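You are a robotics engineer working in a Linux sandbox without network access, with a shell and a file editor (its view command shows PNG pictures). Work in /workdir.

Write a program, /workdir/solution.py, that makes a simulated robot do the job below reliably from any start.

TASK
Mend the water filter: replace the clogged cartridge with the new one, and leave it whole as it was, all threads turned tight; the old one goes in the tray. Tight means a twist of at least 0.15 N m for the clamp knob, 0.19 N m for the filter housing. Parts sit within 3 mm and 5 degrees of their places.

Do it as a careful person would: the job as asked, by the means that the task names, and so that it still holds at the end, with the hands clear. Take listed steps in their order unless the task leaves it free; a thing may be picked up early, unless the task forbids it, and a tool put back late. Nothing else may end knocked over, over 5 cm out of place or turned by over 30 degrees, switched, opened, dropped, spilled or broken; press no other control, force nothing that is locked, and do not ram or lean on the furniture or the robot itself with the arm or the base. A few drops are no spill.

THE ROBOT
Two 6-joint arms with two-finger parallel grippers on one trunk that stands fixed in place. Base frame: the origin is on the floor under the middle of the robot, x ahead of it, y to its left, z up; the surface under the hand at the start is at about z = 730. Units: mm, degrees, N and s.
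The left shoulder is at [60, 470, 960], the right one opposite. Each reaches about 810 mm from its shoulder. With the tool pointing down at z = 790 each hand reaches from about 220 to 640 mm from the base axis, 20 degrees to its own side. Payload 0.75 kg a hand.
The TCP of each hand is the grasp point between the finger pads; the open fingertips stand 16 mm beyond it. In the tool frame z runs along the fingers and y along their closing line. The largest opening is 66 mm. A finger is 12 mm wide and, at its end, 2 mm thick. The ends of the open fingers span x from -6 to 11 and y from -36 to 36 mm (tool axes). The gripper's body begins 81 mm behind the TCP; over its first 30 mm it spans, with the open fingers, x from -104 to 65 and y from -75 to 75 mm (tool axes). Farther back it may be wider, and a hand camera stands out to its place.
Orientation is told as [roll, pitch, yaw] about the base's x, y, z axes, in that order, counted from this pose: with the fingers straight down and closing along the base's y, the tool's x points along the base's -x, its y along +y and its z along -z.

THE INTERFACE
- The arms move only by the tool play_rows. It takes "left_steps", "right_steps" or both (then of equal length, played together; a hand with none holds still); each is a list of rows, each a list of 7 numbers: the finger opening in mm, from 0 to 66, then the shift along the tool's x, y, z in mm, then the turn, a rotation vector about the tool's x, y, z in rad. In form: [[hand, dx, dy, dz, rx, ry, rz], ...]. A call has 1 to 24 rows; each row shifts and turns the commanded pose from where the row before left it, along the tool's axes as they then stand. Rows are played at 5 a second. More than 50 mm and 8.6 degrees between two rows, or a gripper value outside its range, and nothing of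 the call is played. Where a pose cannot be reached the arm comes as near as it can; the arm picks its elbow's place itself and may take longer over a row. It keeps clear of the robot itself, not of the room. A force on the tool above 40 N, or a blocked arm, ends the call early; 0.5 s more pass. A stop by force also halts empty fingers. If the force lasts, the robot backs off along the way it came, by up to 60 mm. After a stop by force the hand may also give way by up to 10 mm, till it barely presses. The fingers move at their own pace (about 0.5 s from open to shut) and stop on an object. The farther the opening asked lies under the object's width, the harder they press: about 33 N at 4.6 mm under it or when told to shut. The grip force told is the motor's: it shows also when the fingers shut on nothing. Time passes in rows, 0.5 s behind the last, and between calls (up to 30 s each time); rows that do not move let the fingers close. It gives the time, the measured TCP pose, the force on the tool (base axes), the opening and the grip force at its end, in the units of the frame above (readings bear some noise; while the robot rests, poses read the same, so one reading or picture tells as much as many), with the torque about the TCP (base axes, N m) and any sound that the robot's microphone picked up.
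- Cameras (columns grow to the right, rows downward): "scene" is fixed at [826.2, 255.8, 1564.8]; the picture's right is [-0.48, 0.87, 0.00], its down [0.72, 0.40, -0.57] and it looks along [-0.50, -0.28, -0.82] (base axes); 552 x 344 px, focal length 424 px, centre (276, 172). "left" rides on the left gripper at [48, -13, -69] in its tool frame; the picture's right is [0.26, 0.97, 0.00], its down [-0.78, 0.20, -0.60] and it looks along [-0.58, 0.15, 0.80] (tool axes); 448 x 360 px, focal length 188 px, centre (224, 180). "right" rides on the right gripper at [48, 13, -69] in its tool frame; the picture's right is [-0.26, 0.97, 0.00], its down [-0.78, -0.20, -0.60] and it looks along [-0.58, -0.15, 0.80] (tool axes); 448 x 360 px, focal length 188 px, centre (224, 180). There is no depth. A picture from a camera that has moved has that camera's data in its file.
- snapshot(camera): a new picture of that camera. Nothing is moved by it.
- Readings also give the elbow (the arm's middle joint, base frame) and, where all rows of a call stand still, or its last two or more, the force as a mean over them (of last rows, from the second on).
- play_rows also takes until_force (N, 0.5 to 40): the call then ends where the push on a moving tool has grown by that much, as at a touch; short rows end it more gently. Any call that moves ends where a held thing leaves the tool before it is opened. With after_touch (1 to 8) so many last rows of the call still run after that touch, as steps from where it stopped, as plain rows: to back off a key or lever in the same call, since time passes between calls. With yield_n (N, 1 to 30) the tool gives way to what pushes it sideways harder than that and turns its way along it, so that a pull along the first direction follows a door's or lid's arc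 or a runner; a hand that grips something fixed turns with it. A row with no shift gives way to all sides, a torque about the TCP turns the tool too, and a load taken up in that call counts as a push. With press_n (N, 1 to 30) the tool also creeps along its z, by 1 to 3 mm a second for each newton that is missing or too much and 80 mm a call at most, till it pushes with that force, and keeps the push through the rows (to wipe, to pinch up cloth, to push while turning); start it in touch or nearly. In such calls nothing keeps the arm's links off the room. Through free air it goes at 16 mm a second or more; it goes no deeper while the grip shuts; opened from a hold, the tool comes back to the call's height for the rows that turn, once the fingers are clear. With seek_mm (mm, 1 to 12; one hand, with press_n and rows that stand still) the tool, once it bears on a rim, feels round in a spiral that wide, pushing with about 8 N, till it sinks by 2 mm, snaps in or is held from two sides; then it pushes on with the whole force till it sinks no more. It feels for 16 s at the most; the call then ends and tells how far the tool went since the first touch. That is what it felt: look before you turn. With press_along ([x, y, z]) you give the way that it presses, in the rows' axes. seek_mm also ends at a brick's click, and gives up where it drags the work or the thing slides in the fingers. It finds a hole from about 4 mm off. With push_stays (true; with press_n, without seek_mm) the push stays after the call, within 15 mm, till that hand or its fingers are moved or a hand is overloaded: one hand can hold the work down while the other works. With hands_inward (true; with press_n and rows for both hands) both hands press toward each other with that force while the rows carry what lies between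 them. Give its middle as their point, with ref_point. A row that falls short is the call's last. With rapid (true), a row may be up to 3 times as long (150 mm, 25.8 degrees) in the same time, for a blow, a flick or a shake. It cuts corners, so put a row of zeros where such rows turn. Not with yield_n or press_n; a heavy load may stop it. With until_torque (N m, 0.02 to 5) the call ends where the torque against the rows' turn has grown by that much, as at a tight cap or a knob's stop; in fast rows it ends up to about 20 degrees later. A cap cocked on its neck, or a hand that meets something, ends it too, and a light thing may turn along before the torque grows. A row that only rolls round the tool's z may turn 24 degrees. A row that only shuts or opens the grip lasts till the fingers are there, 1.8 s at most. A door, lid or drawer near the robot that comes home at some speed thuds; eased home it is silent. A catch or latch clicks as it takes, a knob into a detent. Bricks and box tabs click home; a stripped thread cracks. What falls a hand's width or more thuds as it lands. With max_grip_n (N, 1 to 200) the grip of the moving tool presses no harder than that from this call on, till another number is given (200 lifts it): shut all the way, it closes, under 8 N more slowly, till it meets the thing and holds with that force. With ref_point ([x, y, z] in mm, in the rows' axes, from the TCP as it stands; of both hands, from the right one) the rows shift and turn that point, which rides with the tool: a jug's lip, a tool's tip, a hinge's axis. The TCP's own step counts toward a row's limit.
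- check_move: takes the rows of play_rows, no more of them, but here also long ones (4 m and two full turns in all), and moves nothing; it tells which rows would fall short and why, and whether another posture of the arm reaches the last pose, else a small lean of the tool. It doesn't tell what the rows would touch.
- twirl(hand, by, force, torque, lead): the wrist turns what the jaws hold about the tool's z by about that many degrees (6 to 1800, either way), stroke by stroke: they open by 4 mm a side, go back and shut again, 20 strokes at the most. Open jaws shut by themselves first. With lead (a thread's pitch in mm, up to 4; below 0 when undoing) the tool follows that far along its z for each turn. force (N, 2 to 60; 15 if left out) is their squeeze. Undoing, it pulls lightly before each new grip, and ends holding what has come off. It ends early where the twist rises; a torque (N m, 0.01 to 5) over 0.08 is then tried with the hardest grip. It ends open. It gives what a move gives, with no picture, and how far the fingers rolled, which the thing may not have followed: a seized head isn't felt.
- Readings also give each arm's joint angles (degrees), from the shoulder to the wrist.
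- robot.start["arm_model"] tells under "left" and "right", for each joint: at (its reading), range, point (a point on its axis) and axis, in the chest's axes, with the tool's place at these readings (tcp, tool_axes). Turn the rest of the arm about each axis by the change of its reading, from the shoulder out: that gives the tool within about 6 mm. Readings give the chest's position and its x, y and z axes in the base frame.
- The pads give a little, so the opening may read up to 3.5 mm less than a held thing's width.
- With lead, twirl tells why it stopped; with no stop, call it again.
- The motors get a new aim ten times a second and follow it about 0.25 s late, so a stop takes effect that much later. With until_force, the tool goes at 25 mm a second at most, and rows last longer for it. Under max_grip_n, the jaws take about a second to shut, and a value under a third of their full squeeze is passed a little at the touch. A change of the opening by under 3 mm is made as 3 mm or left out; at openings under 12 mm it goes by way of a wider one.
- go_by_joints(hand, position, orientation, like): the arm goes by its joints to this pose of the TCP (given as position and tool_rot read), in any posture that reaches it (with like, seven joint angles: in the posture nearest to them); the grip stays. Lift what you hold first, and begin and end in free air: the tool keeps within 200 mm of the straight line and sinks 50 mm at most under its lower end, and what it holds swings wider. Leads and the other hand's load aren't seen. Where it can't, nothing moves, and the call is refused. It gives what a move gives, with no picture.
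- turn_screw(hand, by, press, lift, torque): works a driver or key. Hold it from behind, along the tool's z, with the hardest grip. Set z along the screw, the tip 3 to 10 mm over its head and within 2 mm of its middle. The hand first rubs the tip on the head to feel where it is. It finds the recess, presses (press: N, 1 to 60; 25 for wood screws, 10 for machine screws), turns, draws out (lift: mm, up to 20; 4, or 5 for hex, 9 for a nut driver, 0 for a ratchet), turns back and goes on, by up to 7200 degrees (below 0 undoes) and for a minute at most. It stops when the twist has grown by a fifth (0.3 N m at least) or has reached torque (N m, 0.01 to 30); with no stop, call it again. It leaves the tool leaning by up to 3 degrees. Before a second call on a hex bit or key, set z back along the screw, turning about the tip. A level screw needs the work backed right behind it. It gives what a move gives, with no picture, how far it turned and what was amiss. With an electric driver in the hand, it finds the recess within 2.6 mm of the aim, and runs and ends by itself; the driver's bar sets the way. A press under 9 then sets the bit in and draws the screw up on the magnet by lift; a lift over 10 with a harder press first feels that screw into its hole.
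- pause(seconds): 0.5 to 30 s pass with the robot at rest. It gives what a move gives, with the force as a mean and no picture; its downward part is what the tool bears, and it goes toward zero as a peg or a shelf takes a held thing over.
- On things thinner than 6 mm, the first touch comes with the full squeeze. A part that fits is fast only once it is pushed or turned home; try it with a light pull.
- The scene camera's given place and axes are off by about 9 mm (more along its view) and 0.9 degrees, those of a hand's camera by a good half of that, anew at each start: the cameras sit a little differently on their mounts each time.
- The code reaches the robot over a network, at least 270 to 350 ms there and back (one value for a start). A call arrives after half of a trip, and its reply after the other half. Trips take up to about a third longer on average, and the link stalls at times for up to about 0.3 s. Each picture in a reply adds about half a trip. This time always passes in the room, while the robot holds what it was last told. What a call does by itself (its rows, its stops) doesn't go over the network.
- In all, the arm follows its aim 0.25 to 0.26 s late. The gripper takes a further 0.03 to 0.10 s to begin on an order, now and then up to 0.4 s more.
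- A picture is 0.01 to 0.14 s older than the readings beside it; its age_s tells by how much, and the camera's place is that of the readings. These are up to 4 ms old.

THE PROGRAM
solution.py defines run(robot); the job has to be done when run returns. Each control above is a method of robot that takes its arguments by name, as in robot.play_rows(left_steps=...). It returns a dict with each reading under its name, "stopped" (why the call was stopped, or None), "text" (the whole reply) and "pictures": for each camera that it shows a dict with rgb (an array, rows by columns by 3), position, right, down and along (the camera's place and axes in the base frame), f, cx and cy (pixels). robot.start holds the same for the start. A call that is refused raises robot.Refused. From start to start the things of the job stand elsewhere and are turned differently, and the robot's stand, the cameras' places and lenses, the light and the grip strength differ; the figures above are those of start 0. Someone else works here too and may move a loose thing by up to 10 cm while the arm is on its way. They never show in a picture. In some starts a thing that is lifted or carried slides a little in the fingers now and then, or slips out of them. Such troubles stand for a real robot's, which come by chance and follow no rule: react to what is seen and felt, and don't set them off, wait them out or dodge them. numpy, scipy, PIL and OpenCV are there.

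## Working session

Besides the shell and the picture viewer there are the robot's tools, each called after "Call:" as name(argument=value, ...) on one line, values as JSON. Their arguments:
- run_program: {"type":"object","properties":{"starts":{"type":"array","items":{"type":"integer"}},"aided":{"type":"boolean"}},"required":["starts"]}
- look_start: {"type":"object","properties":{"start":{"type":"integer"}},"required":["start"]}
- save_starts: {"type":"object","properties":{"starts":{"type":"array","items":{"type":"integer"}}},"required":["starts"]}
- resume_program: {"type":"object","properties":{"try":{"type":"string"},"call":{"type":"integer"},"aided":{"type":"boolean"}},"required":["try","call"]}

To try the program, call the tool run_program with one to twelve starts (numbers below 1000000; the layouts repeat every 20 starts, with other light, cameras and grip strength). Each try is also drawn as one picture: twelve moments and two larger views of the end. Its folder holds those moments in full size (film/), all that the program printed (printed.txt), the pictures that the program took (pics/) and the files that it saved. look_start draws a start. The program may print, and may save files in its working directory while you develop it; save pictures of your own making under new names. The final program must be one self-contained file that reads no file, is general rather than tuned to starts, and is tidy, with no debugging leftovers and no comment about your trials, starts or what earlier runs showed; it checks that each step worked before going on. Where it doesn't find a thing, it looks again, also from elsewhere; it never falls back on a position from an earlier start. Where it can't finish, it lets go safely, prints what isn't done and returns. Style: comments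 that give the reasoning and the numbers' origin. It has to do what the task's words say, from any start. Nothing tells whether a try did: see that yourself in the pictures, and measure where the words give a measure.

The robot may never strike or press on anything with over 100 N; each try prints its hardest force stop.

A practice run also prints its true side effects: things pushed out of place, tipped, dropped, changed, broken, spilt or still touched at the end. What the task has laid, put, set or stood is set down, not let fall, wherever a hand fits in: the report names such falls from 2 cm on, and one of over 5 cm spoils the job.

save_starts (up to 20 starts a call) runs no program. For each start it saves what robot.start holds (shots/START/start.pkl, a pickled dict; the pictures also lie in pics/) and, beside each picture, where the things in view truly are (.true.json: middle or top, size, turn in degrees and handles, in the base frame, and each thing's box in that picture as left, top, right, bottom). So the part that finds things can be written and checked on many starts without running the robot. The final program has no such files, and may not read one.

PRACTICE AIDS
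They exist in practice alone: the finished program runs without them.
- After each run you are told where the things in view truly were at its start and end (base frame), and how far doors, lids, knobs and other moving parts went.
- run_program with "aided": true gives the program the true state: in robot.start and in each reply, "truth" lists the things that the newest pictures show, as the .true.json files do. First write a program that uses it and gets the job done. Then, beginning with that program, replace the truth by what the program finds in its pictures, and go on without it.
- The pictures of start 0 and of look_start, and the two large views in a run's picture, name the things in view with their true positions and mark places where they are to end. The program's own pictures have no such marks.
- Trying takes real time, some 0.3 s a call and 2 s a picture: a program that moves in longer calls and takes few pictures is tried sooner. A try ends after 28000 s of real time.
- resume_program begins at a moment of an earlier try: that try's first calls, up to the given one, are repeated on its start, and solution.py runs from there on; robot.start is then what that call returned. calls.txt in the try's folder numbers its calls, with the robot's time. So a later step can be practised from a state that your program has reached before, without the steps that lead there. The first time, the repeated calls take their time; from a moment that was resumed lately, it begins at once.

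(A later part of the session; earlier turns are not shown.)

```bash
cd /workdir; cat core.py
```

```text
import cv2
import numpy as np
from scipy.optimize import least_squares
from scipy.spatial.transform import Rotation

UP = np.array([0.0, 0.0, 1.0])
TABLE = 730.0
TIPS = 16.0                                 # the fingertips stand this far beyond the TCP


class Unable(Exception):
    """A step could not be done."""


class Lost(Unable):
    """A part has left the jaws."""

    def __init__(self, arm, part):
        super().__init__("the %s slipped out of the %s hand" % (part.name, arm.name))
        self.arm, self.part = arm, part


# ---------------------------------------------------------------- geometry

def turn(vector):
    """Rotation matrix of a rotation vector (rad)."""
    return cv2.Rodrigues(np.asarray(vector, float))[0]


def rotvec(matrix):
    return Rotation.from_matrix(matrix).as_rotvec()


def onto(a, b):
    """The least rotation that takes the direction a to b."""
    normal = np.cross(a, b)
    size = np.linalg.norm(normal)
    return turn(normal / max(size, 1e-12) * np.arctan2(size, a @ b))


def about_z(degrees):
    return turn(UP * np.radians(degrees))


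def tool_axes(rpy):
    """The tool's axes (columns) for a [roll, pitch, yaw] reading."""
    return Rotation.from_euler("xyz", rpy, degrees=True).as_matrix() @ np.diag([-1.0, 1.0, -1.0])


def leaning(yaw, lean):
    """Tool axes with a level closing line and the fingers leaning out toward `yaw`."""
    return tool_axes([0.0, -lean, yaw])


def heading(vector):
    return float(np.degrees(np.arctan2(vector[1], vector[0])))


def wrapped(degrees):
    return (degrees + 180) % 360 - 180


def stands(axes):
    """Whether a part with these axes is nearer to upright than to lying."""
    return abs(axes[2, 2]) > 0.7


def at_height(point, z):
    return np.array([point[0], point[1], z], float)


def rings(profile, count=48):
    """Points on the rims (radius, height) of a body of revolution."""
    a = np.arange(count) * 2 * np.pi / count
    return np.vstack([np.c_[r * np.cos(a), r * np.sin(a), np.full(count, z)] for r, z in profile])


def slab(x0, x1, y0, y1, z0, z1, corner, bevel=0.0):
    """Points on a box with rounded corners and rounded top edges."""
    points = []
    middles = [(x1 - corner, y1 - corner), (x0 + corner, y1 - corner),
               (x0 + corner, y0 + corner), (x1 - corner, y0 + corner)]
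    for k, (x, y) in enumerate(middles):
        for a in np.radians(90 * k + np.array([0, 30, 60, 90])):
            for z, inset in [(z0, 0), (z1 - bevel, 0), (z1 - 0.3 * bevel, 0.3 * bevel), (z1, bevel)]:
                points.append([x + (corner - inset) * np.cos(a), y + (corner - inset) * np.sin(a), z])
    return np.array(points)


# ---------------------------------------------------------------- colours
# Each camera is balanced so that the table has the colour below. Warmth and greenness are then about:
# table 0.47, 0; white and grey 0, 0; blue -0.9, 0; knob -0.3, 0.6; tray 1.2, -0.4; clogged top 0.7, 0.12.

TABLE_COLOUR = np.array([156.0, 123.0, 94.0])


def tone(c):
    """Warmth (log red/blue), greenness and brightness: ratios, so that shade changes them little."""
    log = np.log(np.maximum(c, 0) + 8.0)
    return log[..., 0] - log[..., 2], log[..., 1] - (log[..., 0] + log[..., 2]) / 2, c.mean(-1)


def blue(c):
    warm, greenness, light = tone(c)
    return (warm < -0.45) & (greenness < 0.3) & (light > 25)


def white(c):
    warm, greenness, light = tone(c)
    return (abs(warm) < 0.25) & (abs(greenness) < 0.12) & (light > 85)


def grey(c):
    warm, greenness, light = tone(c)
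    return (abs(warm) < 0.25) & (abs(greenness) < 0.12) & (light > 55)


def green(c):
    return tone(c)[1] > 0.28


def red(c):
    warm, greenness, _ = tone(c)
    return (warm > 0.7) & (greenness < -0.2)


def amber(c):
    warm, greenness, light = tone(c)
    return (warm > 0.52) & ((greenness > 0.065) | (warm > 0.9)) & (greenness > -0.15) & (light > 60)


def wood(c):
    warm, _, light = tone(c)
    return (warm > 0.28) & (light > 45)


def finger(c):
    warm, greenness, light = tone(c)
    return (light < 70) & (warm > -0.45) & (warm < 0.5) & (greenness < 0.28)


def lit(c):
    return c.max(-1) > 85


def dim(c):
    return c.mean(-1) < 110


def other_than(colour):
    """Whatever may lie behind a thing of this colour. A finger in front of it gives no true edge."""
    return lambda c: ~colour(c) & ~finger(c)


# ---------------------------------------------------------------- pictures

CELL = 2.0
CELLS = np.dstack(np.meshgrid(np.arange(160, 760, CELL), np.arange(-560, 560, CELL), indexing="ij"))
NEARBY = np.meshgrid(*[np.arange(-33, 34) * CELL] * 2, indexing="ij")


def share_round(mask, patch):
    """For each cell, the share of a patch round it (given on NEARBY) that the mask covers."""
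    return cv2.filter2D(mask.astype(np.float32), -1, patch.astype(np.float32) / np.float32(patch.sum()))


def peaks(score, least, apart):
    """Up to four cells with the highest scores, the best first."""
    found = []
    while len(found) < 4 and score.max() > least:
        found.append(np.unravel_index(score.argmax(), score.shape))
        score = score * (np.linalg.norm(CELLS - CELLS[found[-1]], axis=2) > apart)
    return found


class View:
    """A picture and the pose (p, R) of the camera that took it."""

    def __init__(self, picture, balance=1.0):
        # All channels are cut off at the same level, so that an overexposed white stays white.
        self.rgb = (np.minimum((picture["rgb"] + 8.0) * balance, 263 * np.min(balance)) - 8).astype(np.float32)
        self.p = np.array(picture["position"], float)
        self.R = Rotation.from_matrix(np.array([picture[k] for k in ("right", "down", "along")]).T).as_matrix()
        self.f = picture["f"]
        self.centre = np.array([picture["cx"], picture["cy"]]) - 0.5    # pixel middles are whole numbers

    def project(self, points):
        local = (np.asarray(points, float) - self.p) @ self.R
        return self.centre + self.f * local[..., :2] / np.maximum(local[..., 2:], 5.0)

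    def colours(self, pixels):
        """Colours at a 2-D array of pixel places, and which of them lie in the picture."""
        u, v = pixels[..., 0].astype(np.float32), pixels[..., 1].astype(np.float32)
        rows, columns = self.rgb.shape[:2]
        inside = (u > 0) & (u < columns - 1) & (v > 0) & (v < rows - 1)
        return cv2.remap(self.rgb, u, v, cv2.INTER_LINEAR, borderMode=cv2.BORDER_REPLICATE), inside

    def level(self, z):
        """The picture laid onto the cells of the level plane at height z, and which cells are in it."""
        points = np.dstack([CELLS, np.full(CELLS.shape[:2], z)])
        c, inside = self.colours(self.project(points))
        return c, inside & ((points - self.p) @ self.R[:, 2] > 20)

    def edges(self, pixels, normals, reach, inner, outer):
        """Sub-pixel offsets along the normals to a step from the colour `inner` to `outer`."""
        t = np.arange(-reach - 3, reach + 3.01, 0.5)
        c, seen = self.colours(pixels[:, None] + t[None, :, None] * normals[:, None])
        t = t[5:-5]
        allowed = inner(c[:, :-10]) & outer(c[:, 10:]) & seen[:, :-10] & seen[:, 10:]
        step = np.linalg.norm(c[:, 7:-3] - c[:, 3:-7], axis=2) * allowed
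        best = np.argmax(step * (1 - 0.5 * abs(t) / (reach + 1)), axis=1)
        row = np.arange(len(pixels))
        # The share of the outer colour, summed over 5 px, places the edge whatever the blur.
        part = c[row[:, None], best[:, None] + np.arange(11)]
        low = part[:, :2].mean(1)
        rise = part[:, -2:].mean(1) - low
        share = ((part - low[:, None]) * rise[:, None]).sum(2) / np.maximum((rise * rise).sum(1), 1)[:, None]
        return t[best] + (5.5 - np.clip(share, 0, 1).sum(1)) / 2, step[row, best] > 8

    def outline(self, points, gap=2.5):
        """3-D samples on the silhouette of a convex body, `gap` px apart, and their outward normals."""
        uv = self.project(points)
        a = cv2.convexHull(uv.astype(np.float32), returnPoints=False)[:, 0]
        b = np.roll(a, -1)
        side = uv[b] - uv[a]
        length = np.maximum(np.linalg.norm(side, axis=1), 1e-9)
        run = np.r_[0, np.cumsum(length)]
        t = np.linspace(0, run[-1], int(np.clip(run[-1] / gap, 8, 600)), endpoint=False)
        k = np.clip(np.searchsorted(run, t, "right") - 1, 0, len(a) - 1)
        share = (t - run[k]) / length[k]
        depth = np.maximum((points - self.p) @ self.R[:, 2], 5.0)
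        share = share * depth[a[k]] / (share * depth[a[k]] + (1 - share) * depth[b[k]])
        samples = points[a[k]] + share[:, None] * (points[b[k]] - points[a[k]])
        return samples, np.c_[side[k, 1], -side[k, 0]] / length[k, None]

    def match(self, shapes, reach, p=np.zeros(3), R=np.eye(3)):
        """Silhouette samples of a thing at the pose (p, R), in its own frame, with their normals and edges."""
        found = []
        for points, inner, outer in shapes:
            samples, normals = self.outline(points @ R.T + p)
            pixels = self.project(samples)
            offset, ok = self.edges(pixels, normals, reach, inner, outer)
            found.append(np.c_[(samples - p) @ R, normals, pixels + offset[:, None] * normals][ok])
        return np.vstack(found)

    def misfit(self, matches, p=np.zeros(3), R=np.eye(3)):
        return ((self.project(matches[:, :3] @ R.T + p) - matches[:, 5:]) * matches[:, 3:5]).sum(1)


def robust_fit(match, misfit, start, root_info, reaches):
    """Fit parameters to picture edges, searching ever closer round the outline.

    match(x, reach) pairs the model with edges and misfit(x, matches) gives their distances in px.
    root_info weighs the departure from `start`. Returns the parameters, their information
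    matrix and the last distances.
    """
    x = np.array(start, float)
    for reach in reaches:
        matches = match(x, reach)
        scale = max(0.5, reach / 4)
        # Neighbouring samples share their errors, so each counts as if it were 1.5 px off.
        sigma = max(1.5, reach / 2)
        for _ in range(3):
            r = misfit(x, matches)
            weight = 1 / np.sqrt(1 + (r / scale) ** 2) / sigma
            jacobian = np.array([(misfit(x + d, matches) - r) / 0.01 for d in np.eye(len(x)) * 0.01]).T
            a = np.vstack([jacobian * weight[:, None], root_info])
            x = x - np.linalg.lstsq(a, np.r_[r * weight, root_info @ (x - start)], rcond=None)[0]
    return x, a.T @ a, misfit(x, matches)


# ---------------------------------------------------------------- the things
# All sizes are in mm and were measured from the hand cameras' pictures.

class Part:
    """A round part. Its origin is the point where it is gripped, `hold` above its foot.

    bodies: the rims (radius, height over the foot) of its convex pieces; the last rim is its top face's.
    bore: the radius of the hole in that face. behind: the colours that its outline is seen against.
    seat: the height of its foot in the filter. sunk: a foot under this height is past the rim that could stop it.
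    width and squeeze: the jaws' opening (mm) and force (N) on it. gape: their opening round it.
    pitch, turns: its thread. tight: the twist (N m) to turn it to, by steps of `nudge` degrees.
    """

    def __init__(self, name, colour, bodies, bore, hold, seat, sunk, width, squeeze, gape,
                 behind=None, pitch=0.0, turns=0.0, tight=0.0, nudge=0.0):
        self.name, self.colour, self.bore, self.hold, self.seat, self.sunk = name, colour, bore, hold, seat, sunk
        self.width, self.squeeze, self.gape = width, squeeze, gape
        self.pitch, self.thread, self.tight, self.nudge = pitch, pitch * turns, tight, nudge
        self.height = bodies[-1][-1][1]
        self.extent, self.widest_at = max(rim for body in bodies for rim in body)
        self.bodies = [(rings(body) - UP * hold, colour, behind or other_than(colour)) for body in bodies]
        self.shapes = self.bodies + ([(rings([(bore, self.height)]) - UP * hold, dim, colour)] if bore else [])

    def middle(self, p, R):
        return p + R[:, 2] * (self.height / 2 - self.hold)

    def reversed(self, p, R):
        """The same pose with top and foot changed over; a cartridge's ends are alike."""
        return 2 * self.middle(p, R) - p, R * [1, -1, -1]

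    def over(self, R):
        """How far the TCP is over the origin when the fingertips are level with the part's highest point."""
        return (self.height - self.hold if stands(R) else self.extent) + TIPS

    def standing(self, view, floor):
        """Where the part's origin may be if it stands at the height `floor`, judged by its widest face."""
        c, inside = view.level(floor + self.widest_at)
        r = np.hypot(*NEARBY)
        coloured, seen = self.colour(c) & inside, inside & ~finger(c)

        def mean(mask, low, high):
            return share_round(mask, (r >= low) & (r < high))

        # The face counts as far as the fingers let it be seen, down to 60 % of it.
        face = self.bore + 1.5 if self.bore else 0, self.extent - 1
        score = mean(coloured, *face) / np.maximum(mean(seen | coloured, *face), 0.6)
        score -= 0.6 * mean(coloured, self.extent + 3, self.extent + 10)
        if self.bore > 5:
            score -= 0.5 * mean(coloured, 0, self.bore - 3)
        return [at_height(CELLS[cell], floor + self.hold) for cell in peaks(score, 0.55, 2 * self.extent)]

    def lying(self, view, floor):
        """The poses in which a cartridge may lie on its side, judged by a patch of its colour and size."""
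        c, inside = view.level(floor + self.extent)
        coloured = self.colour(c) & inside
        ways, scores = [about_z(a) @ turn([0, np.pi / 2, 0]) for a in range(0, 180, 15)], []
        for R in ways:
            along = abs(NEARBY[0] * R[0, 2] + NEARBY[1] * R[1, 2]) - self.height / 2
            across = abs(NEARBY[0] * R[0, 1] + NEARBY[1] * R[1, 1]) - self.extent
            # Seen aslant the patch is larger than the part, most of all in its length.
            margin = np.maximum(along - 14, across - 7)
            scores.append(share_round(coloured, np.maximum(along, across) < -2)
                          - 0.7 * share_round(coloured, (margin > 0) & (margin < 8)))
        poses = []
        for cell in peaks(np.max(scores, axis=0), 0.45, self.height):
            R = ways[np.argmax([score[cell] for score in scores])]
            pose = at_height(CELLS[cell], floor + self.extent) - self.middle(np.zeros(3), R), R
            poses.append(pose if (view.p - pose[0]) @ R[:, 2] > 0 else self.reversed(*pose))
        return poses

    def fit(self, view, p, R, slack, tilt, reaches):
        """The part's pose near (p, R), and the share of its outline that fits there.

        It may lie about `slack` mm (one figure, or one for each axis) and `tilt` degrees off.
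        """
        def pose(x):
            return p + x[:3], R @ turn(np.radians([x[3], x[4], 0]))

        ray = view.p - p - R[:, 2] * (self.height - self.hold)
< truncated lines 351-564 >
...e, the TCP gets at this height."""
        lean = np.radians(lean)
        return np.sqrt(STRETCH ** 2 - (z + HAND * np.cos(lean) - self.shoulder[2]) ** 2) + HAND * np.sin(lean)

    def distance(self, point):
        return np.linalg.norm((point - self.shoulder)[:2])

    def lean_for(self, point):
        """The least lean with which the hand reaches this point."""
        for lean in range(0, 41, 5):
            if self.distance(point) < self.span(point[2], lean):
                return lean
        raise Unable("the %s arm cannot reach %s" % (self.name, np.round(point)))

    def posture(self, p, R):
        """The joint angles for a pose, with the wrist bent the usual way and not wound up."""
        q = self.joints_for(p, R, np.r_[self.q[:3], 0, 60, 0])
        return np.r_[q[:5], wrapped(q[5])]

    def reaches(self, p, R, gape):
        """Whether a pose is within reach, off the joints' stops and clear of the robot's own shelf."""
        if np.linalg.norm(p - HAND * R[:, 2] - self.shoulder) > STRETCH:
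            return False
        try:
            q = self.posture(p, R)
        except Unable:
            return False
        p, R = self.forward(q)
        x, _, z = (self.bulk(gape) @ R.T + p).T
        return ((q > RANGE[0]) & (q < RANGE[1])).all() and not ((x < SHELF_FRONT) & (z < SHELF_TOP)).any()

    def bulk(self, gape):
        """Points on the hand and on what it holds, in the tool's axes."""
        fingers = [[x, side * (gape / 2 + y), z] for z, *xs, thickness in FINGER_SECTIONS
                   for x in xs for y in (0, thickness) for side in (-1, 1)]
        held = [points[::4] @ self.held[1].T + self.held[0] for points, _, _ in self.part.bodies] if self.part else []
        return np.vstack([BODY, fingers, *held])

    def place(self):
        """Where the held part's origin is, or else the TCP."""
        p, R = self.pose()
        return p + R @ self.held[0] if self.part else p

    def pose_for(self, point, axes):
        """The tool's pose, near these axes, that has the held part at `point`, truly upright or truly level."""
        if not self.part:
            return point, axes
        part = axes @ self.held[1]
        wanted = UP if stands(part) else at_height(part[:, 2], 0)
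        axes = onto(part[:, 2], wanted) @ axes
        return point - axes @ self.held[0], axes

    # ---- seeing

    def picture(self):
        """A picture of the hand's camera, placed where the camera is believed to be."""
        view = View(self.robot.snapshot(camera=self.name)["pictures"][self.name], self.balance)
        R = view.R @ self.given_mount[1].T
        self.q = self.inverse(view.p - R @ self.given_mount[0], R, self.q)
        self.place_camera(view)
        return view

    def place_camera(self, view, state=None):
        p, R = self.pose(state)
        view.p, view.R = p + R @ self.mount[0], R @ self.mount[1]

    def find_mount(self, views):
        """Find how the camera really sits on the hand, from the open fingers in its pictures."""
        share = np.linspace(0, 1, 14)[:, None]
        half = np.vstack([a + share * (b - a) for a, b in FINGER_EDGES]) + [0, self.width / 2, 0]
        along = np.repeat(FINGER_EDGES[:, 1] - FINGER_EDGES[:, 0], len(share), axis=0) / 50
        samples = np.vstack([half, half * [1, -1, 1]])
        along = np.vstack([along, along * [-1, 1, -1]])

        def mount(x):
            return self.given_mount[0] + x[:3], turn(np.radians(x[3:])) @ self.given_mount[1]

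        def match(x, reach):
            found = []
            for view in views:
                view.p, view.R = mount(x)
                pixels = view.project(samples)
                side = view.project(samples + along) - pixels
                normals = np.c_[-side[:, 1], side[:, 0]] / np.linalg.norm(side, axis=1)[:, None]
                offset, ok = view.edges(pixels, normals, reach, finger, lit)
                found.append(np.c_[samples, normals, pixels + offset[:, None] * normals][ok])
            return np.vstack(found)

        def misfit(x, matches):
            views[0].p, views[0].R = mount(x)
            return views[0].misfit(matches)

        # The mount is told to be off by some 5 mm and half a degree.
        x, _, r = robust_fit(match, misfit, np.zeros(6), np.diag([1 / 15] * 3 + [1.0] * 3), (30, 20, 10, 5, 3, 2))
        self.mount = mount(x)
        return (abs(r) < 0.7).sum() / len(samples) / len(views)

    def sight(self, view, shapes, guess=None):
        """Fit the state to a picture of the filter, from where it was or from a fresh guess (x, y, yaw).

        Tells whether enough of its edges fit; if not, the state stays as it was.
        """
        # The errors change with the posture: by about 1 mm and 0.15 degrees over a move of 20 degrees.
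        moved = min(1.5, 0.4 + abs(self.q - self.seen_at)[:5].max() / 20)
        doubt = self.doubt + np.diag(np.array([0.05, 0.05, 0.15, 0.15, 0.15, 1.0, 1.5, 1.5, 0.7]) * moved) ** 2
        start, reaches = self.state, (7, 4, 2, 2)
        if guess is not None:
            start, reaches = np.r_[self.state[:6], guess], (12, 12, 7, 4, 2, 2)
            doubt = doubt + np.diag([0] * 6 + [20, 20, 6]) ** 2

        def match(x, reach):
            self.place_camera(view, x)
            return view.match(shapes, reach, at_height(x[6:8], 0), about_z(x[8]))

        def misfit(x, matches):
            self.place_camera(view, x)
            return view.misfit(matches, at_height(x[6:8], 0), about_z(x[8]))

        x, info, _ = robust_fit(match, misfit, start, np.linalg.cholesky(np.linalg.inv(doubt)).T, reaches)
        matches = match(x, 2)
        fits = abs(misfit(x, matches)) < 0.8
        # The base's long edges fit also when it is shifted along them; the round parts above it do not.
        found = fits.sum() >= max(70, 0.5 * len(fits)) and (fits & (matches[:, 2] > 763)).sum() >= 30
        self.fitting = int(fits.sum()), int((fits & (matches[:, 2] > 763)).sum()), len(fits)  #dbg
        if found:
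            self.state, self.doubt, self.seen_at = x, np.linalg.inv(info), self.q
        self.place_camera(view)
        return found

    def check_hold(self, view):
        """See how the part sits in the jaws now: it may have slid down, as far as the fingertips reach."""
        p, R = self.pose()
        place, axes = p + R @ self.held[0], R @ self.held[1]
        most = 0.25
        for slide in np.arange(0, self.part.over(axes) - 4, 6):
            seen, turned, share = self.part.fit(view, place - UP * slide, axes, 2.0, 1.0, (10, 6, 3, 2))
            say('   hold', self.part.name, slide, 'share %.2f' % share, np.round(R.T @ (seen - p), 2).tolist(), 'tilt', np.degrees(np.cross(turned[:, 2], axes[:, 2]) @ R)) if share > most or not slide else 0  #dbg
            if share > most:
                self.held, most = (R.T @ (seen - p), R.T @ turned), share + 0.04

    # ---- moving

    def send(self, rows, **options):
        """Play rows and keep the command's track. Gives why the call stopped early, if it did."""
        for first in range(0, len(rows), 24):
            batch = [[self.opening] + rounded(row).tolist() for row in rows[first:first + 24]]
            self.take(self.robot.play_rows(**{self.name + "_steps": batch}, **options))
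            for row in batch:
                p, R = self.command
                self.command = p + R @ row[1:4], R @ turn(row[4:])
            stopped = self.reply["stopped"] or ("short of its aim" if "out of reach" in self.reply["text"] else "")
            if stopped:
                self.command, self.tracked = self.forward(self.q), False
            if self.part and (self.width < self.part.width - 8 or "left the tool" in stopped):
                part, self.part = self.part, None
                raise Lost(self, part)
            if stopped:
                return stopped

    def retrack(self):
        """Make the robot's command what it is believed to be. This takes an absolute move, in free air."""
        p, R = self.forward(self.q + self.band.mean(0))
        rpy = Rotation.from_matrix(R * [-1, 1, -1]).as_euler("xyz", degrees=True)
        try:
            self.take(self.robot.go_by_joints(hand=self.name, position=p.tolist(), orientation=rpy.tolist(),
                                              like=self.reply[self.name + "_joint angles"]))
        except self.robot.Refused:
            return
        self.command, self.tracked = (p, R), True

    def play(self, commands, **options):
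        """Play joint commands, a row each, or several where one would pass a row's limits."""
        rows = []
        p, R = self.command
        for q in commands:
            p2, R2 = self.forward(q)
            count = int(max(np.linalg.norm(p2 - p) / 48, np.degrees(np.linalg.norm(rotvec(R.T @ R2))) / 8.4)) + 1
            for left in range(count, 0, -1):
                rows.append(rounded(np.r_[R.T @ (p2 - p), rotvec(R.T @ R2)] / left))
                p, R = p + R @ rows[-1][:3], R @ turn(rows[-1][3:])
        return self.send(rows, **options)

    def lead(self):
        """How far the command must lie from each joint: at the edge of its friction band, the way it is to go."""
        return self.band.mean(0) + self.way * (self.band[1] - self.band[0]) / 2

    def learn(self, lack):
        """Shift the bands by what moving joints lack: their leading edges most, as a load shifts both."""
        self.band = self.band + 0.4 * lack * abs(self.way) * (0.65 + 0.35 * self.way * [[-1], [1]])

    def follow(self, poses, rest=1, way=0):
        """Go through true poses, a row each. Joints for which `way` is given are not turned back."""
        q, commands = self.q, []
        for p, R in poses:
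            following = self.joints_for(p, R, q)
            change = following - q
            self.way = np.where(way, way, np.where(abs(change) > 0.02, np.sign(change), self.way))
            q = following
            commands.append(q + self.lead())
        stopped = self.play(commands + commands[-1:] * rest)
        if stopped:
            raise Unable("the %s arm was %s" % (self.name, stopped))
        return q

    def move(self, p, R=None, step=20.0):
        """Go straight to a true pose through free air, easing in and out, at `step` mm a row at most."""
        here, axes = self.pose()
        before, R = self.q, axes if R is None else R
        # The tool turns as it would if the joints went straight, so the wrist is never wound past its stops.
        change = self.posture(p, R) - before
        count = int(1.5 * max(np.linalg.norm(p - here) / step, abs(change).max() / 7)) + 2
        t = np.arange(1, count + 1) / count
        poses = []
        for s in t * t * (3 - 2 * t):
            turned = self.forward(before + self.offsets() + change * s)[1]
            # Seen from above it is the wrist that goes straight, which keeps it within reach all the way.
            bulge = at_height(HAND * (turned - axes - (R - axes) * s)[:, 2], 0)
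            poses.append((here + (p - here) * s + bulge, turned))
        aim = self.follow(poses)
        say('   move', np.round(p - here).tolist(), 'err', about_z(self.bearing(p)).T @ (self.pose()[0] - p), np.round(aim - self.q, 2).tolist(), self.way)  #dbg
        self.learn((aim - self.q) * ((self.q - before) * self.way > 1.0) * (abs(aim - self.q) < 1.5))

    def travel(self, p, R):
        """Go to a pose by way of a height at which the hand and what it holds clear the things."""
        here, axes = self.pose()
        hang = np.linalg.norm(self.held[0] - self.held[1][:, 2] * self.part.hold) if self.part else 0
        safe = self.clearance + max(hang, TIPS)
        if np.linalg.norm((p - here)[:2]) > 20 or np.linalg.norm(rotvec(R @ axes.T)) > 0.3:
            if here[2] < safe - 4:
                self.move(at_height(here, safe), step=12)
            if not self.tracked:
                self.retrack()
            if p[2] < safe - 4:
                self.move(at_height(p, safe), R)
        self.move(p, R, step=15)

    def creep(self, point, axes, limit=TOUCH, step=3.0):
        """Take the held part, or else the TCP, straight up or down to `point`, `step` mm a call.

        What the joints lack after one step is made up in the next, which keeps the hand within about
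        0.5 mm of its line. Tells whether it got there without a push or pull of `limit`.
        """
        height = self.place()[2]
        count = int(np.ceil(max(abs(point[2] - height) / step, 1)))
        up = 1 if point[2] > height else -1
        trace = []  #dbg
        for z in np.linspace(height, point[2], count + 1)[1:]:
            p, R = self.pose_for(at_height(point, z), axes)
            slope = self.joints_for(p + UP * up, R, self.q) - self.joints_for(p, R, self.q)
            before = self.q
            lack = self.follow([(p, R)], rest=0, way=np.sign(slope) * (abs(slope) > 0.01)) - self.q
            trace.append(np.round(np.r_[about_z(self.bearing(point)).T @ (self.place() - at_height(point, z)), self.force[2]], 1).tolist())  #dbg
            if -up * self.force[2] > limit:
                say('   creep blocked at %.1f' % self.place()[2], trace[-5:], np.round(self.band, 2).tolist())  #dbg
                return False
            # A joint that stands still ahead of its aim tells nothing about its band.
            self.learn(np.clip(lack, -0.5, 0.5) * (np.maximum(lack * self.way, (self.q - before) * self.way - 0.05) > 0))
        say('   creep to %.1f' % self.place()[2], 'worst', abs(np.array(trace)).max(0), trace[-5:], np.round(self.band, 2).tolist())  #dbg
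        return True

    def relax(self):
        """Put the command in the middle of the friction bands, where the arm neither pushes nor drifts."""
        self.way = np.zeros(6)
        self.play([self.q + self.lead()])

    def roll(self, degrees, rise=0.0, pace=20.0, **options):
        """Turn the wrist, counter-clockwise as seen from above, `pace` degrees a row at most."""
        count = int(np.ceil(abs(degrees) / pace))
        whole = np.array([0, 0, -rise, 0, 0, -np.radians(degrees)])
        rows = np.diff([rounded(whole * k / count) for k in range(count + 1)], axis=0)
        return self.send([*rows, np.zeros(6)], **options)

    def grip(self, opening, **options):
        self.opening = float(opening)
        self.send([np.zeros(6)], **options)

    def grasp(self, part, place, axes=np.eye(3), squeeze=None):
        """Shut the jaws on a part that has this pose. Tells whether they hold it."""
        self.grip(0, max_grip_n=squeeze or part.squeeze)
        if abs(self.width - part.width) > 2.5:
            return False
        p, R = self.pose()
        # The jaws centre and square the part along their closing line.
        axes = R.T @ axes
        axes = onto(axes[:, 2], axes[:, 2] * [1, 0, 1]) @ axes
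        self.part, self.held = part, (R.T @ (place - p) * [1, 0, 1], axes)
        return True

    def release(self, gape):
        self.part = None
        self.grip(gape, max_grip_n=200)
```

```bash
cd /workdir; sed -n 345,570p core.py
```

```text
        It may lie about `slack` mm (one figure, or one for each axis) and `tilt` degrees off.
        """
        def pose(x):
            return p + x[:3], R @ turn(np.radians([x[3], x[4], 0]))

        ray = view.p - p - R[:, 2] * (self.height - self.hold)
        shapes = self.shapes if ray @ R[:, 2] > 0.25 * np.linalg.norm(ray) else self.bodies
        x, _, r = robust_fit(lambda x, reach: view.match(shapes, reach, *pose(x)),
                             lambda x, matches: view.misfit(matches, *pose(x)),
                             np.zeros(5), np.diag(1 / np.r_[np.ones(3) * slack, tilt, tilt]), reaches)
        p, R = pose(x)
        whole = sum(len(view.outline(points @ R.T + p)[0]) for points, _, _ in shapes)
        return p, R, (abs(r) < 0.9).sum() / whole


# The twists aimed at are about twice those asked for, since up to 0.1 N m of a reading is friction.
# One nudge adds 0.3 N m at most.
TUBE = [(19.6, 0), (20, 68), (20, 72)]
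HOUSING = Part("housing", blue, [[(28.6, 0.4), (28.6, 12)], [(28.7, 100.6), (28.7, 120)]], bore=0, hold=111,
               seat=764, sunk=777, width=55.5, squeeze=30, gape=66, pitch=4, turns=2.5, tight=0.39, nudge=1.0)
KNOB = Part("clamp knob", green, [[(13.2, 2), (13.2, 19)]], bore=0, hold=17,
            seat=852, sunk=862, width=25.3, squeeze=30, gape=42, pitch=1, turns=6, tight=0.34, nudge=2.0)
PLATE = Part("seal plate", grey, [[(19.5, 0), (19.5, 4)], [(12, 4), (12, 16)]], bore=3.7, hold=21,
             seat=836, sunk=846, width=23, squeeze=30, gape=35, behind=lambda c: ~finger(c))
CLOGGED = Part("clogged cartridge", amber, [TUBE], bore=8, hold=52, seat=764, sunk=785, width=38.6, squeeze=16, gape=60)
FRESH = Part("new cartridge", white, [TUBE], bore=8, hold=52, seat=764, sunk=785, width=38.6, squeeze=16, gape=60)

# The filter's frame has its origin under the clogged cartridge; the carbon block stands at y = -100.
SPACING = 100.0
ROD_TOP = 867.0
CLEAR = 892.0                               # 8 mm over the housings' caps


def seated(part, rise=0.0, y=0.0):
    """The part's shapes in the filter's frame."""
    return [(points + [0, y, part.seat + part.hold + rise], inner, outer) for points, inner, outer in part.shapes]


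OPEN_FILTER = [(slab(-60, 61.5, -187, 77, TABLE, 762, 4.8, 4.8), white, wood)] + seated(HOUSING, y=-SPACING)


def warmth_inside(view, axis):
    """How much redder than blue the cartridge in a clear housing looks; the carbon block is black."""
    c, inside = view.colours(view.project([at_height(axis, z) for z in range(778, 850, 4)])[None])
    seen = inside & ~blue(c)
    return np.percentile((c[..., 0] - c[..., 2])[seen], 75) if seen.any() else 0.0


def guess_filter(view, whole):
    """A rough x, y and yaw of the filter: of all ways to lay it round the blue caps, the one whose colours fit best."""
    caps = HOUSING.standing(view, HOUSING.seat)
    if whole:
        ways = [(a, heading(a - b) - 90) for a in caps for b in caps
                if abs(np.linalg.norm(a - b) - SPACING) < 20 and warmth_inside(view, a) > warmth_inside(view, b)]
    else:
        ways = [(cap + about_z(yaw)[:, 1] * SPACING, yaw) for cap in caps for yaw in range(-180, 180, 6)]
    probes = [(slab(-42, 42, -168, 58, 762, 762, 30), white), (slab(-85, 85, -212, 102, 745, 745, 60), wood)]
    best, most = None, 0.0 if whole else 0.4
    for p, yaw in ways:
        score = 0
        for points, colour in probes:
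            c, inside = view.colours(view.project(points @ about_z(yaw).T + at_height(p, 0))[None])
            score += np.mean(inside * np.where(colour(c), 1, np.where(finger(c) | blue(c), 0, -1)))
        if score > most:
            best, most = np.r_[p[:2], yaw], score
    return best


TRAY_FLOOR, TRAY_RIM = 734.0, 762.0


def tray_room(view):
    """For each cell, how far it lies inside the tray's outline as far as that is seen."""
    within = np.ones(CELLS.shape[:2], np.uint8)
    for z in (TRAY_FLOOR, TRAY_RIM):
        c, inside = view.level(z)
        mask = cv2.morphologyEx((red(c) & inside).astype(np.uint8), cv2.MORPH_OPEN, np.ones((3, 3)))
        # A cartridge or a finger may cut the red patch in two, so patches up to 100 mm apart count as one.
        _, labels = cv2.connectedComponents(cv2.dilate(mask, np.ones((51, 51))))
        labels = labels * mask
        area = np.bincount(labels.ravel()) * CELL ** 2
        area[0] = 0
        # The tray measures 130 by 150 mm; seen aslant, its walls add to that.
        label = np.argmax(area * (area < 200 ** 2))
        hull = np.zeros_like(within)
        if label:
            cv2.fillConvexPoly(hull, cv2.convexHull(np.argwhere(labels.T == label)), 1)
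        within &= hull
    return cv2.distanceTransform(np.pad(within, 1), cv2.DIST_L2, 5)[1:-1, 1:-1] * CELL


def at_cell(grid, point):
    return grid.flat[np.linalg.norm(CELLS - point[:2], axis=2).argmin()]


# ---------------------------------------------------------------- the arms

# The three straight silhouette edges of a fingertip, in tool axes with y counted from the inner face:
# outer side, tip, inner side. Measured from the hand cameras' pictures at several openings.
FINGER_EDGES = np.array([[[12.4, 13.0, -9.0], [7.7, 3.5, 13.5]],
                         [[5.3, 0.1, 16.0], [-1.0, 0.1, 16.0]],
                         [[-3.6, 0.4, 12.8], [-16.8, 4.0, -24.0]]])
# Sections through a finger (z, x from and to, thickness), and points on the front of the gripper's body.
FINGER_SECTIONS = [(16, -6, 11, 3), (-9, -13, 13, 13), (-30, -18, 16, 22), (-55, -25, 20, 32)]
BODY = np.array([[x, y, -81] for x in np.linspace(-104, 65, 12) for y in np.linspace(-75, 75, 11)])
HAND = 200.0                                # from the wrist to the TCP
STRETCH = 592.0                             # from the shoulder to the wrist at most; a straight arm spans 606
SHELF_FRONT, SHELF_TOP = 186.0, 842.0       # of the shelf under the shoulders, as check_move has it, and 5 mm more
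TOUCH = 7.0                                 # N; in free air the joints' friction reads as 5 N up or down at most
REAL_JOINTS = [0, 1, 3, 4, 5, 6]            # the model's third joint is a dummy
# The joints' ranges less a few degrees. The wrist stays bent one way, since a straight one is singular.
RANGE = np.array([[-170, -100, 5, -170, 12, -166], [170, 68, 172, 170, 122, 166]])
# Friction holds each joint still while its command lies within this band (degrees) of it; from free moves.
BAND = np.array([[-0.15, -1.9, -0.6, -0.05, -0.5, -0.2], [0.15, 0.1, 0.35, 0.05, 0.15, 0.2]])


def rounded(row):
    """A row that the robot plays just as it is given; it would round finer figures off."""
    return np.r_[np.round(row[:3], 1), np.round(row[3:], 3)]


class Arm:
    """One arm: its kinematics, what the pictures have taught about its errors, and its moves."""

    def __init__(self, robot, name):
        self.robot, self.name = robot, name
        self.clearance = CLEAR
        start = robot.start
        model, chest = start["arm_model"][name], np.array(start["chest position"])
        self.q0 = np.array(model["at"])[REAL_JOINTS]
        self.points = np.array(model["point"])[REAL_JOINTS] + chest
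        axes = np.array(model["axis"])[REAL_JOINTS]
        self.axes = axes / np.linalg.norm(axes, axis=1)[:, None]
        self.tcp0 = np.array(model["tcp"]) + chest
        self.axes0 = Rotation.from_matrix(np.array(model["tool_axes"]).T).as_matrix()
        self.shoulder = self.points[1]
        self.q = self.q0
        self.take(start)
        self.opening = 66.0
        self.command = self.forward(self.q)         # rows are relative, so the command has to be tracked
        self.tracked = False                        # at the start and after a stop it is only roughly known
        self.band = BAND
        self.way = np.zeros(6)                      # which way each joint was last driven
        view = View(start["pictures"][name])
        c, inside = view.level(TABLE)
        warm, greenness, light = tone(c)
        table = inside & (warm > 0.2) & (warm < 0.9) & (abs(greenness) < 0.08) & (light > 60)
        self.balance = (TABLE_COLOUR + 8) / (np.median(c[table], axis=0) + 8)
        p, R = self.command
        self.given_mount = R.T @ (view.p - p), R.T @ view.R
        self.mount = self.given_mount
        # A Kalman filter keeps the errors of the readings (five joint offsets in degrees, the height in mm)
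        # and the filter's x, y and yaw. The waist's offset and a level shift of the arm need no place
        # in it: the arm finds everything with its own camera, so they cancel.
        self.state = np.zeros(9)
        self.doubt = np.diag([1.0, 1.0, 3.0, 3.0, 3.0, 10.0, 1.0, 1.0, 1.0]) ** 2
        self.seen_at = self.q
        self.part = self.held = None                # the part in the jaws, and its pose in the tool's frame

    def forward(self, q, with_jacobian=False):
        R, t, axes, points = np.eye(3), np.zeros(3), [], []
        for axis, point, angle in zip(self.axes, self.points, np.radians(q - self.q0)):
            axes.append(R @ axis)
            points.append(R @ point + t)
            step = turn(axis * angle)
            t = t + R @ (point - step @ point)
            R = R @ step
        p = R @ self.tcp0 + t
        if with_jacobian:
            return p, R @ self.axes0, np.vstack([np.cross(axes, p - np.array(points)).T, np.transpose(axes)])
        return p, R @ self.axes0

    def inverse(self, p, R, q):
        q = np.array(q, float)
        for _ in range(40):
            here, axes, jacobian = self.forward(q, True)
            step = np.degrees(np.linalg.solve(jacobian, np.r_[p - here, rotvec(R @ axes.T)]))
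            q += step * min(1.0, 12 / max(abs(step).max(), 1e-9))
            if abs(step).max() < 1e-3:
                return q
        raise Unable("the %s arm cannot reach %s" % (self.name, np.round(p)))

    def take(self, reply):
        """Keep a reply's readings. The pose is told more finely than the joints, so they come from it."""
        self.reply = reply
        self.width = reply[self.name + "_gripper_width"]
        self.force = reply[self.name + "_contact_force"]
        axes = tool_axes(reply[self.name + "_tool_rot"])
        self.twist = -axes[:, 2] @ reply[self.name + "_wrist_torque"]       # against a clockwise roll
        self.q = self.inverse(np.array(reply[self.name + "_position"]), axes,
                              np.array(reply[self.name + "_joint angles"])[REAL_JOINTS])

    def pose(self, state=None):
        """The true pose of the tool."""
        state = self.state if state is None else state
        p, R = self.forward(self.q + np.r_[0, state[:5]])
        return p + UP * state[5], R

    def offsets(self):
        return np.r_[0, self.state[:5]]

    def joints_for(self, p, R, near):
        return self.inverse(p - UP * self.state[5], R, near + self.offsets()) - self.offsets()

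    def axis(self, z=0.0):
        """The point at height z on the axis of the filter's rod."""
        return at_height(self.state[6:8], z)

    def bearing(self, point):
        return heading(point - self.shoulder)

    def facing(self, point, lean=0.0, swing=0.0):
        """Tool axes at `point` with the wrist rolled by `swing` from the middle of its range."""
        return leaning(self.bearing(point) + swing, lean)

    def swing(self):
        return -self.q[5]

    def span(self, z, lean=0.0):
        """How far from the shoulder, seen from above, the TCP gets at this height."""
        lean = np.radians(lean)
        return np.sqrt(STRETCH ** 2 - (z + HAND * np.cos(lean) - self.shoulder[2]) ** 2) + HAND * np.sin(lean)

    def distance(self, point):
        return np.linalg.norm((point - self.shoulder)[:2])
```

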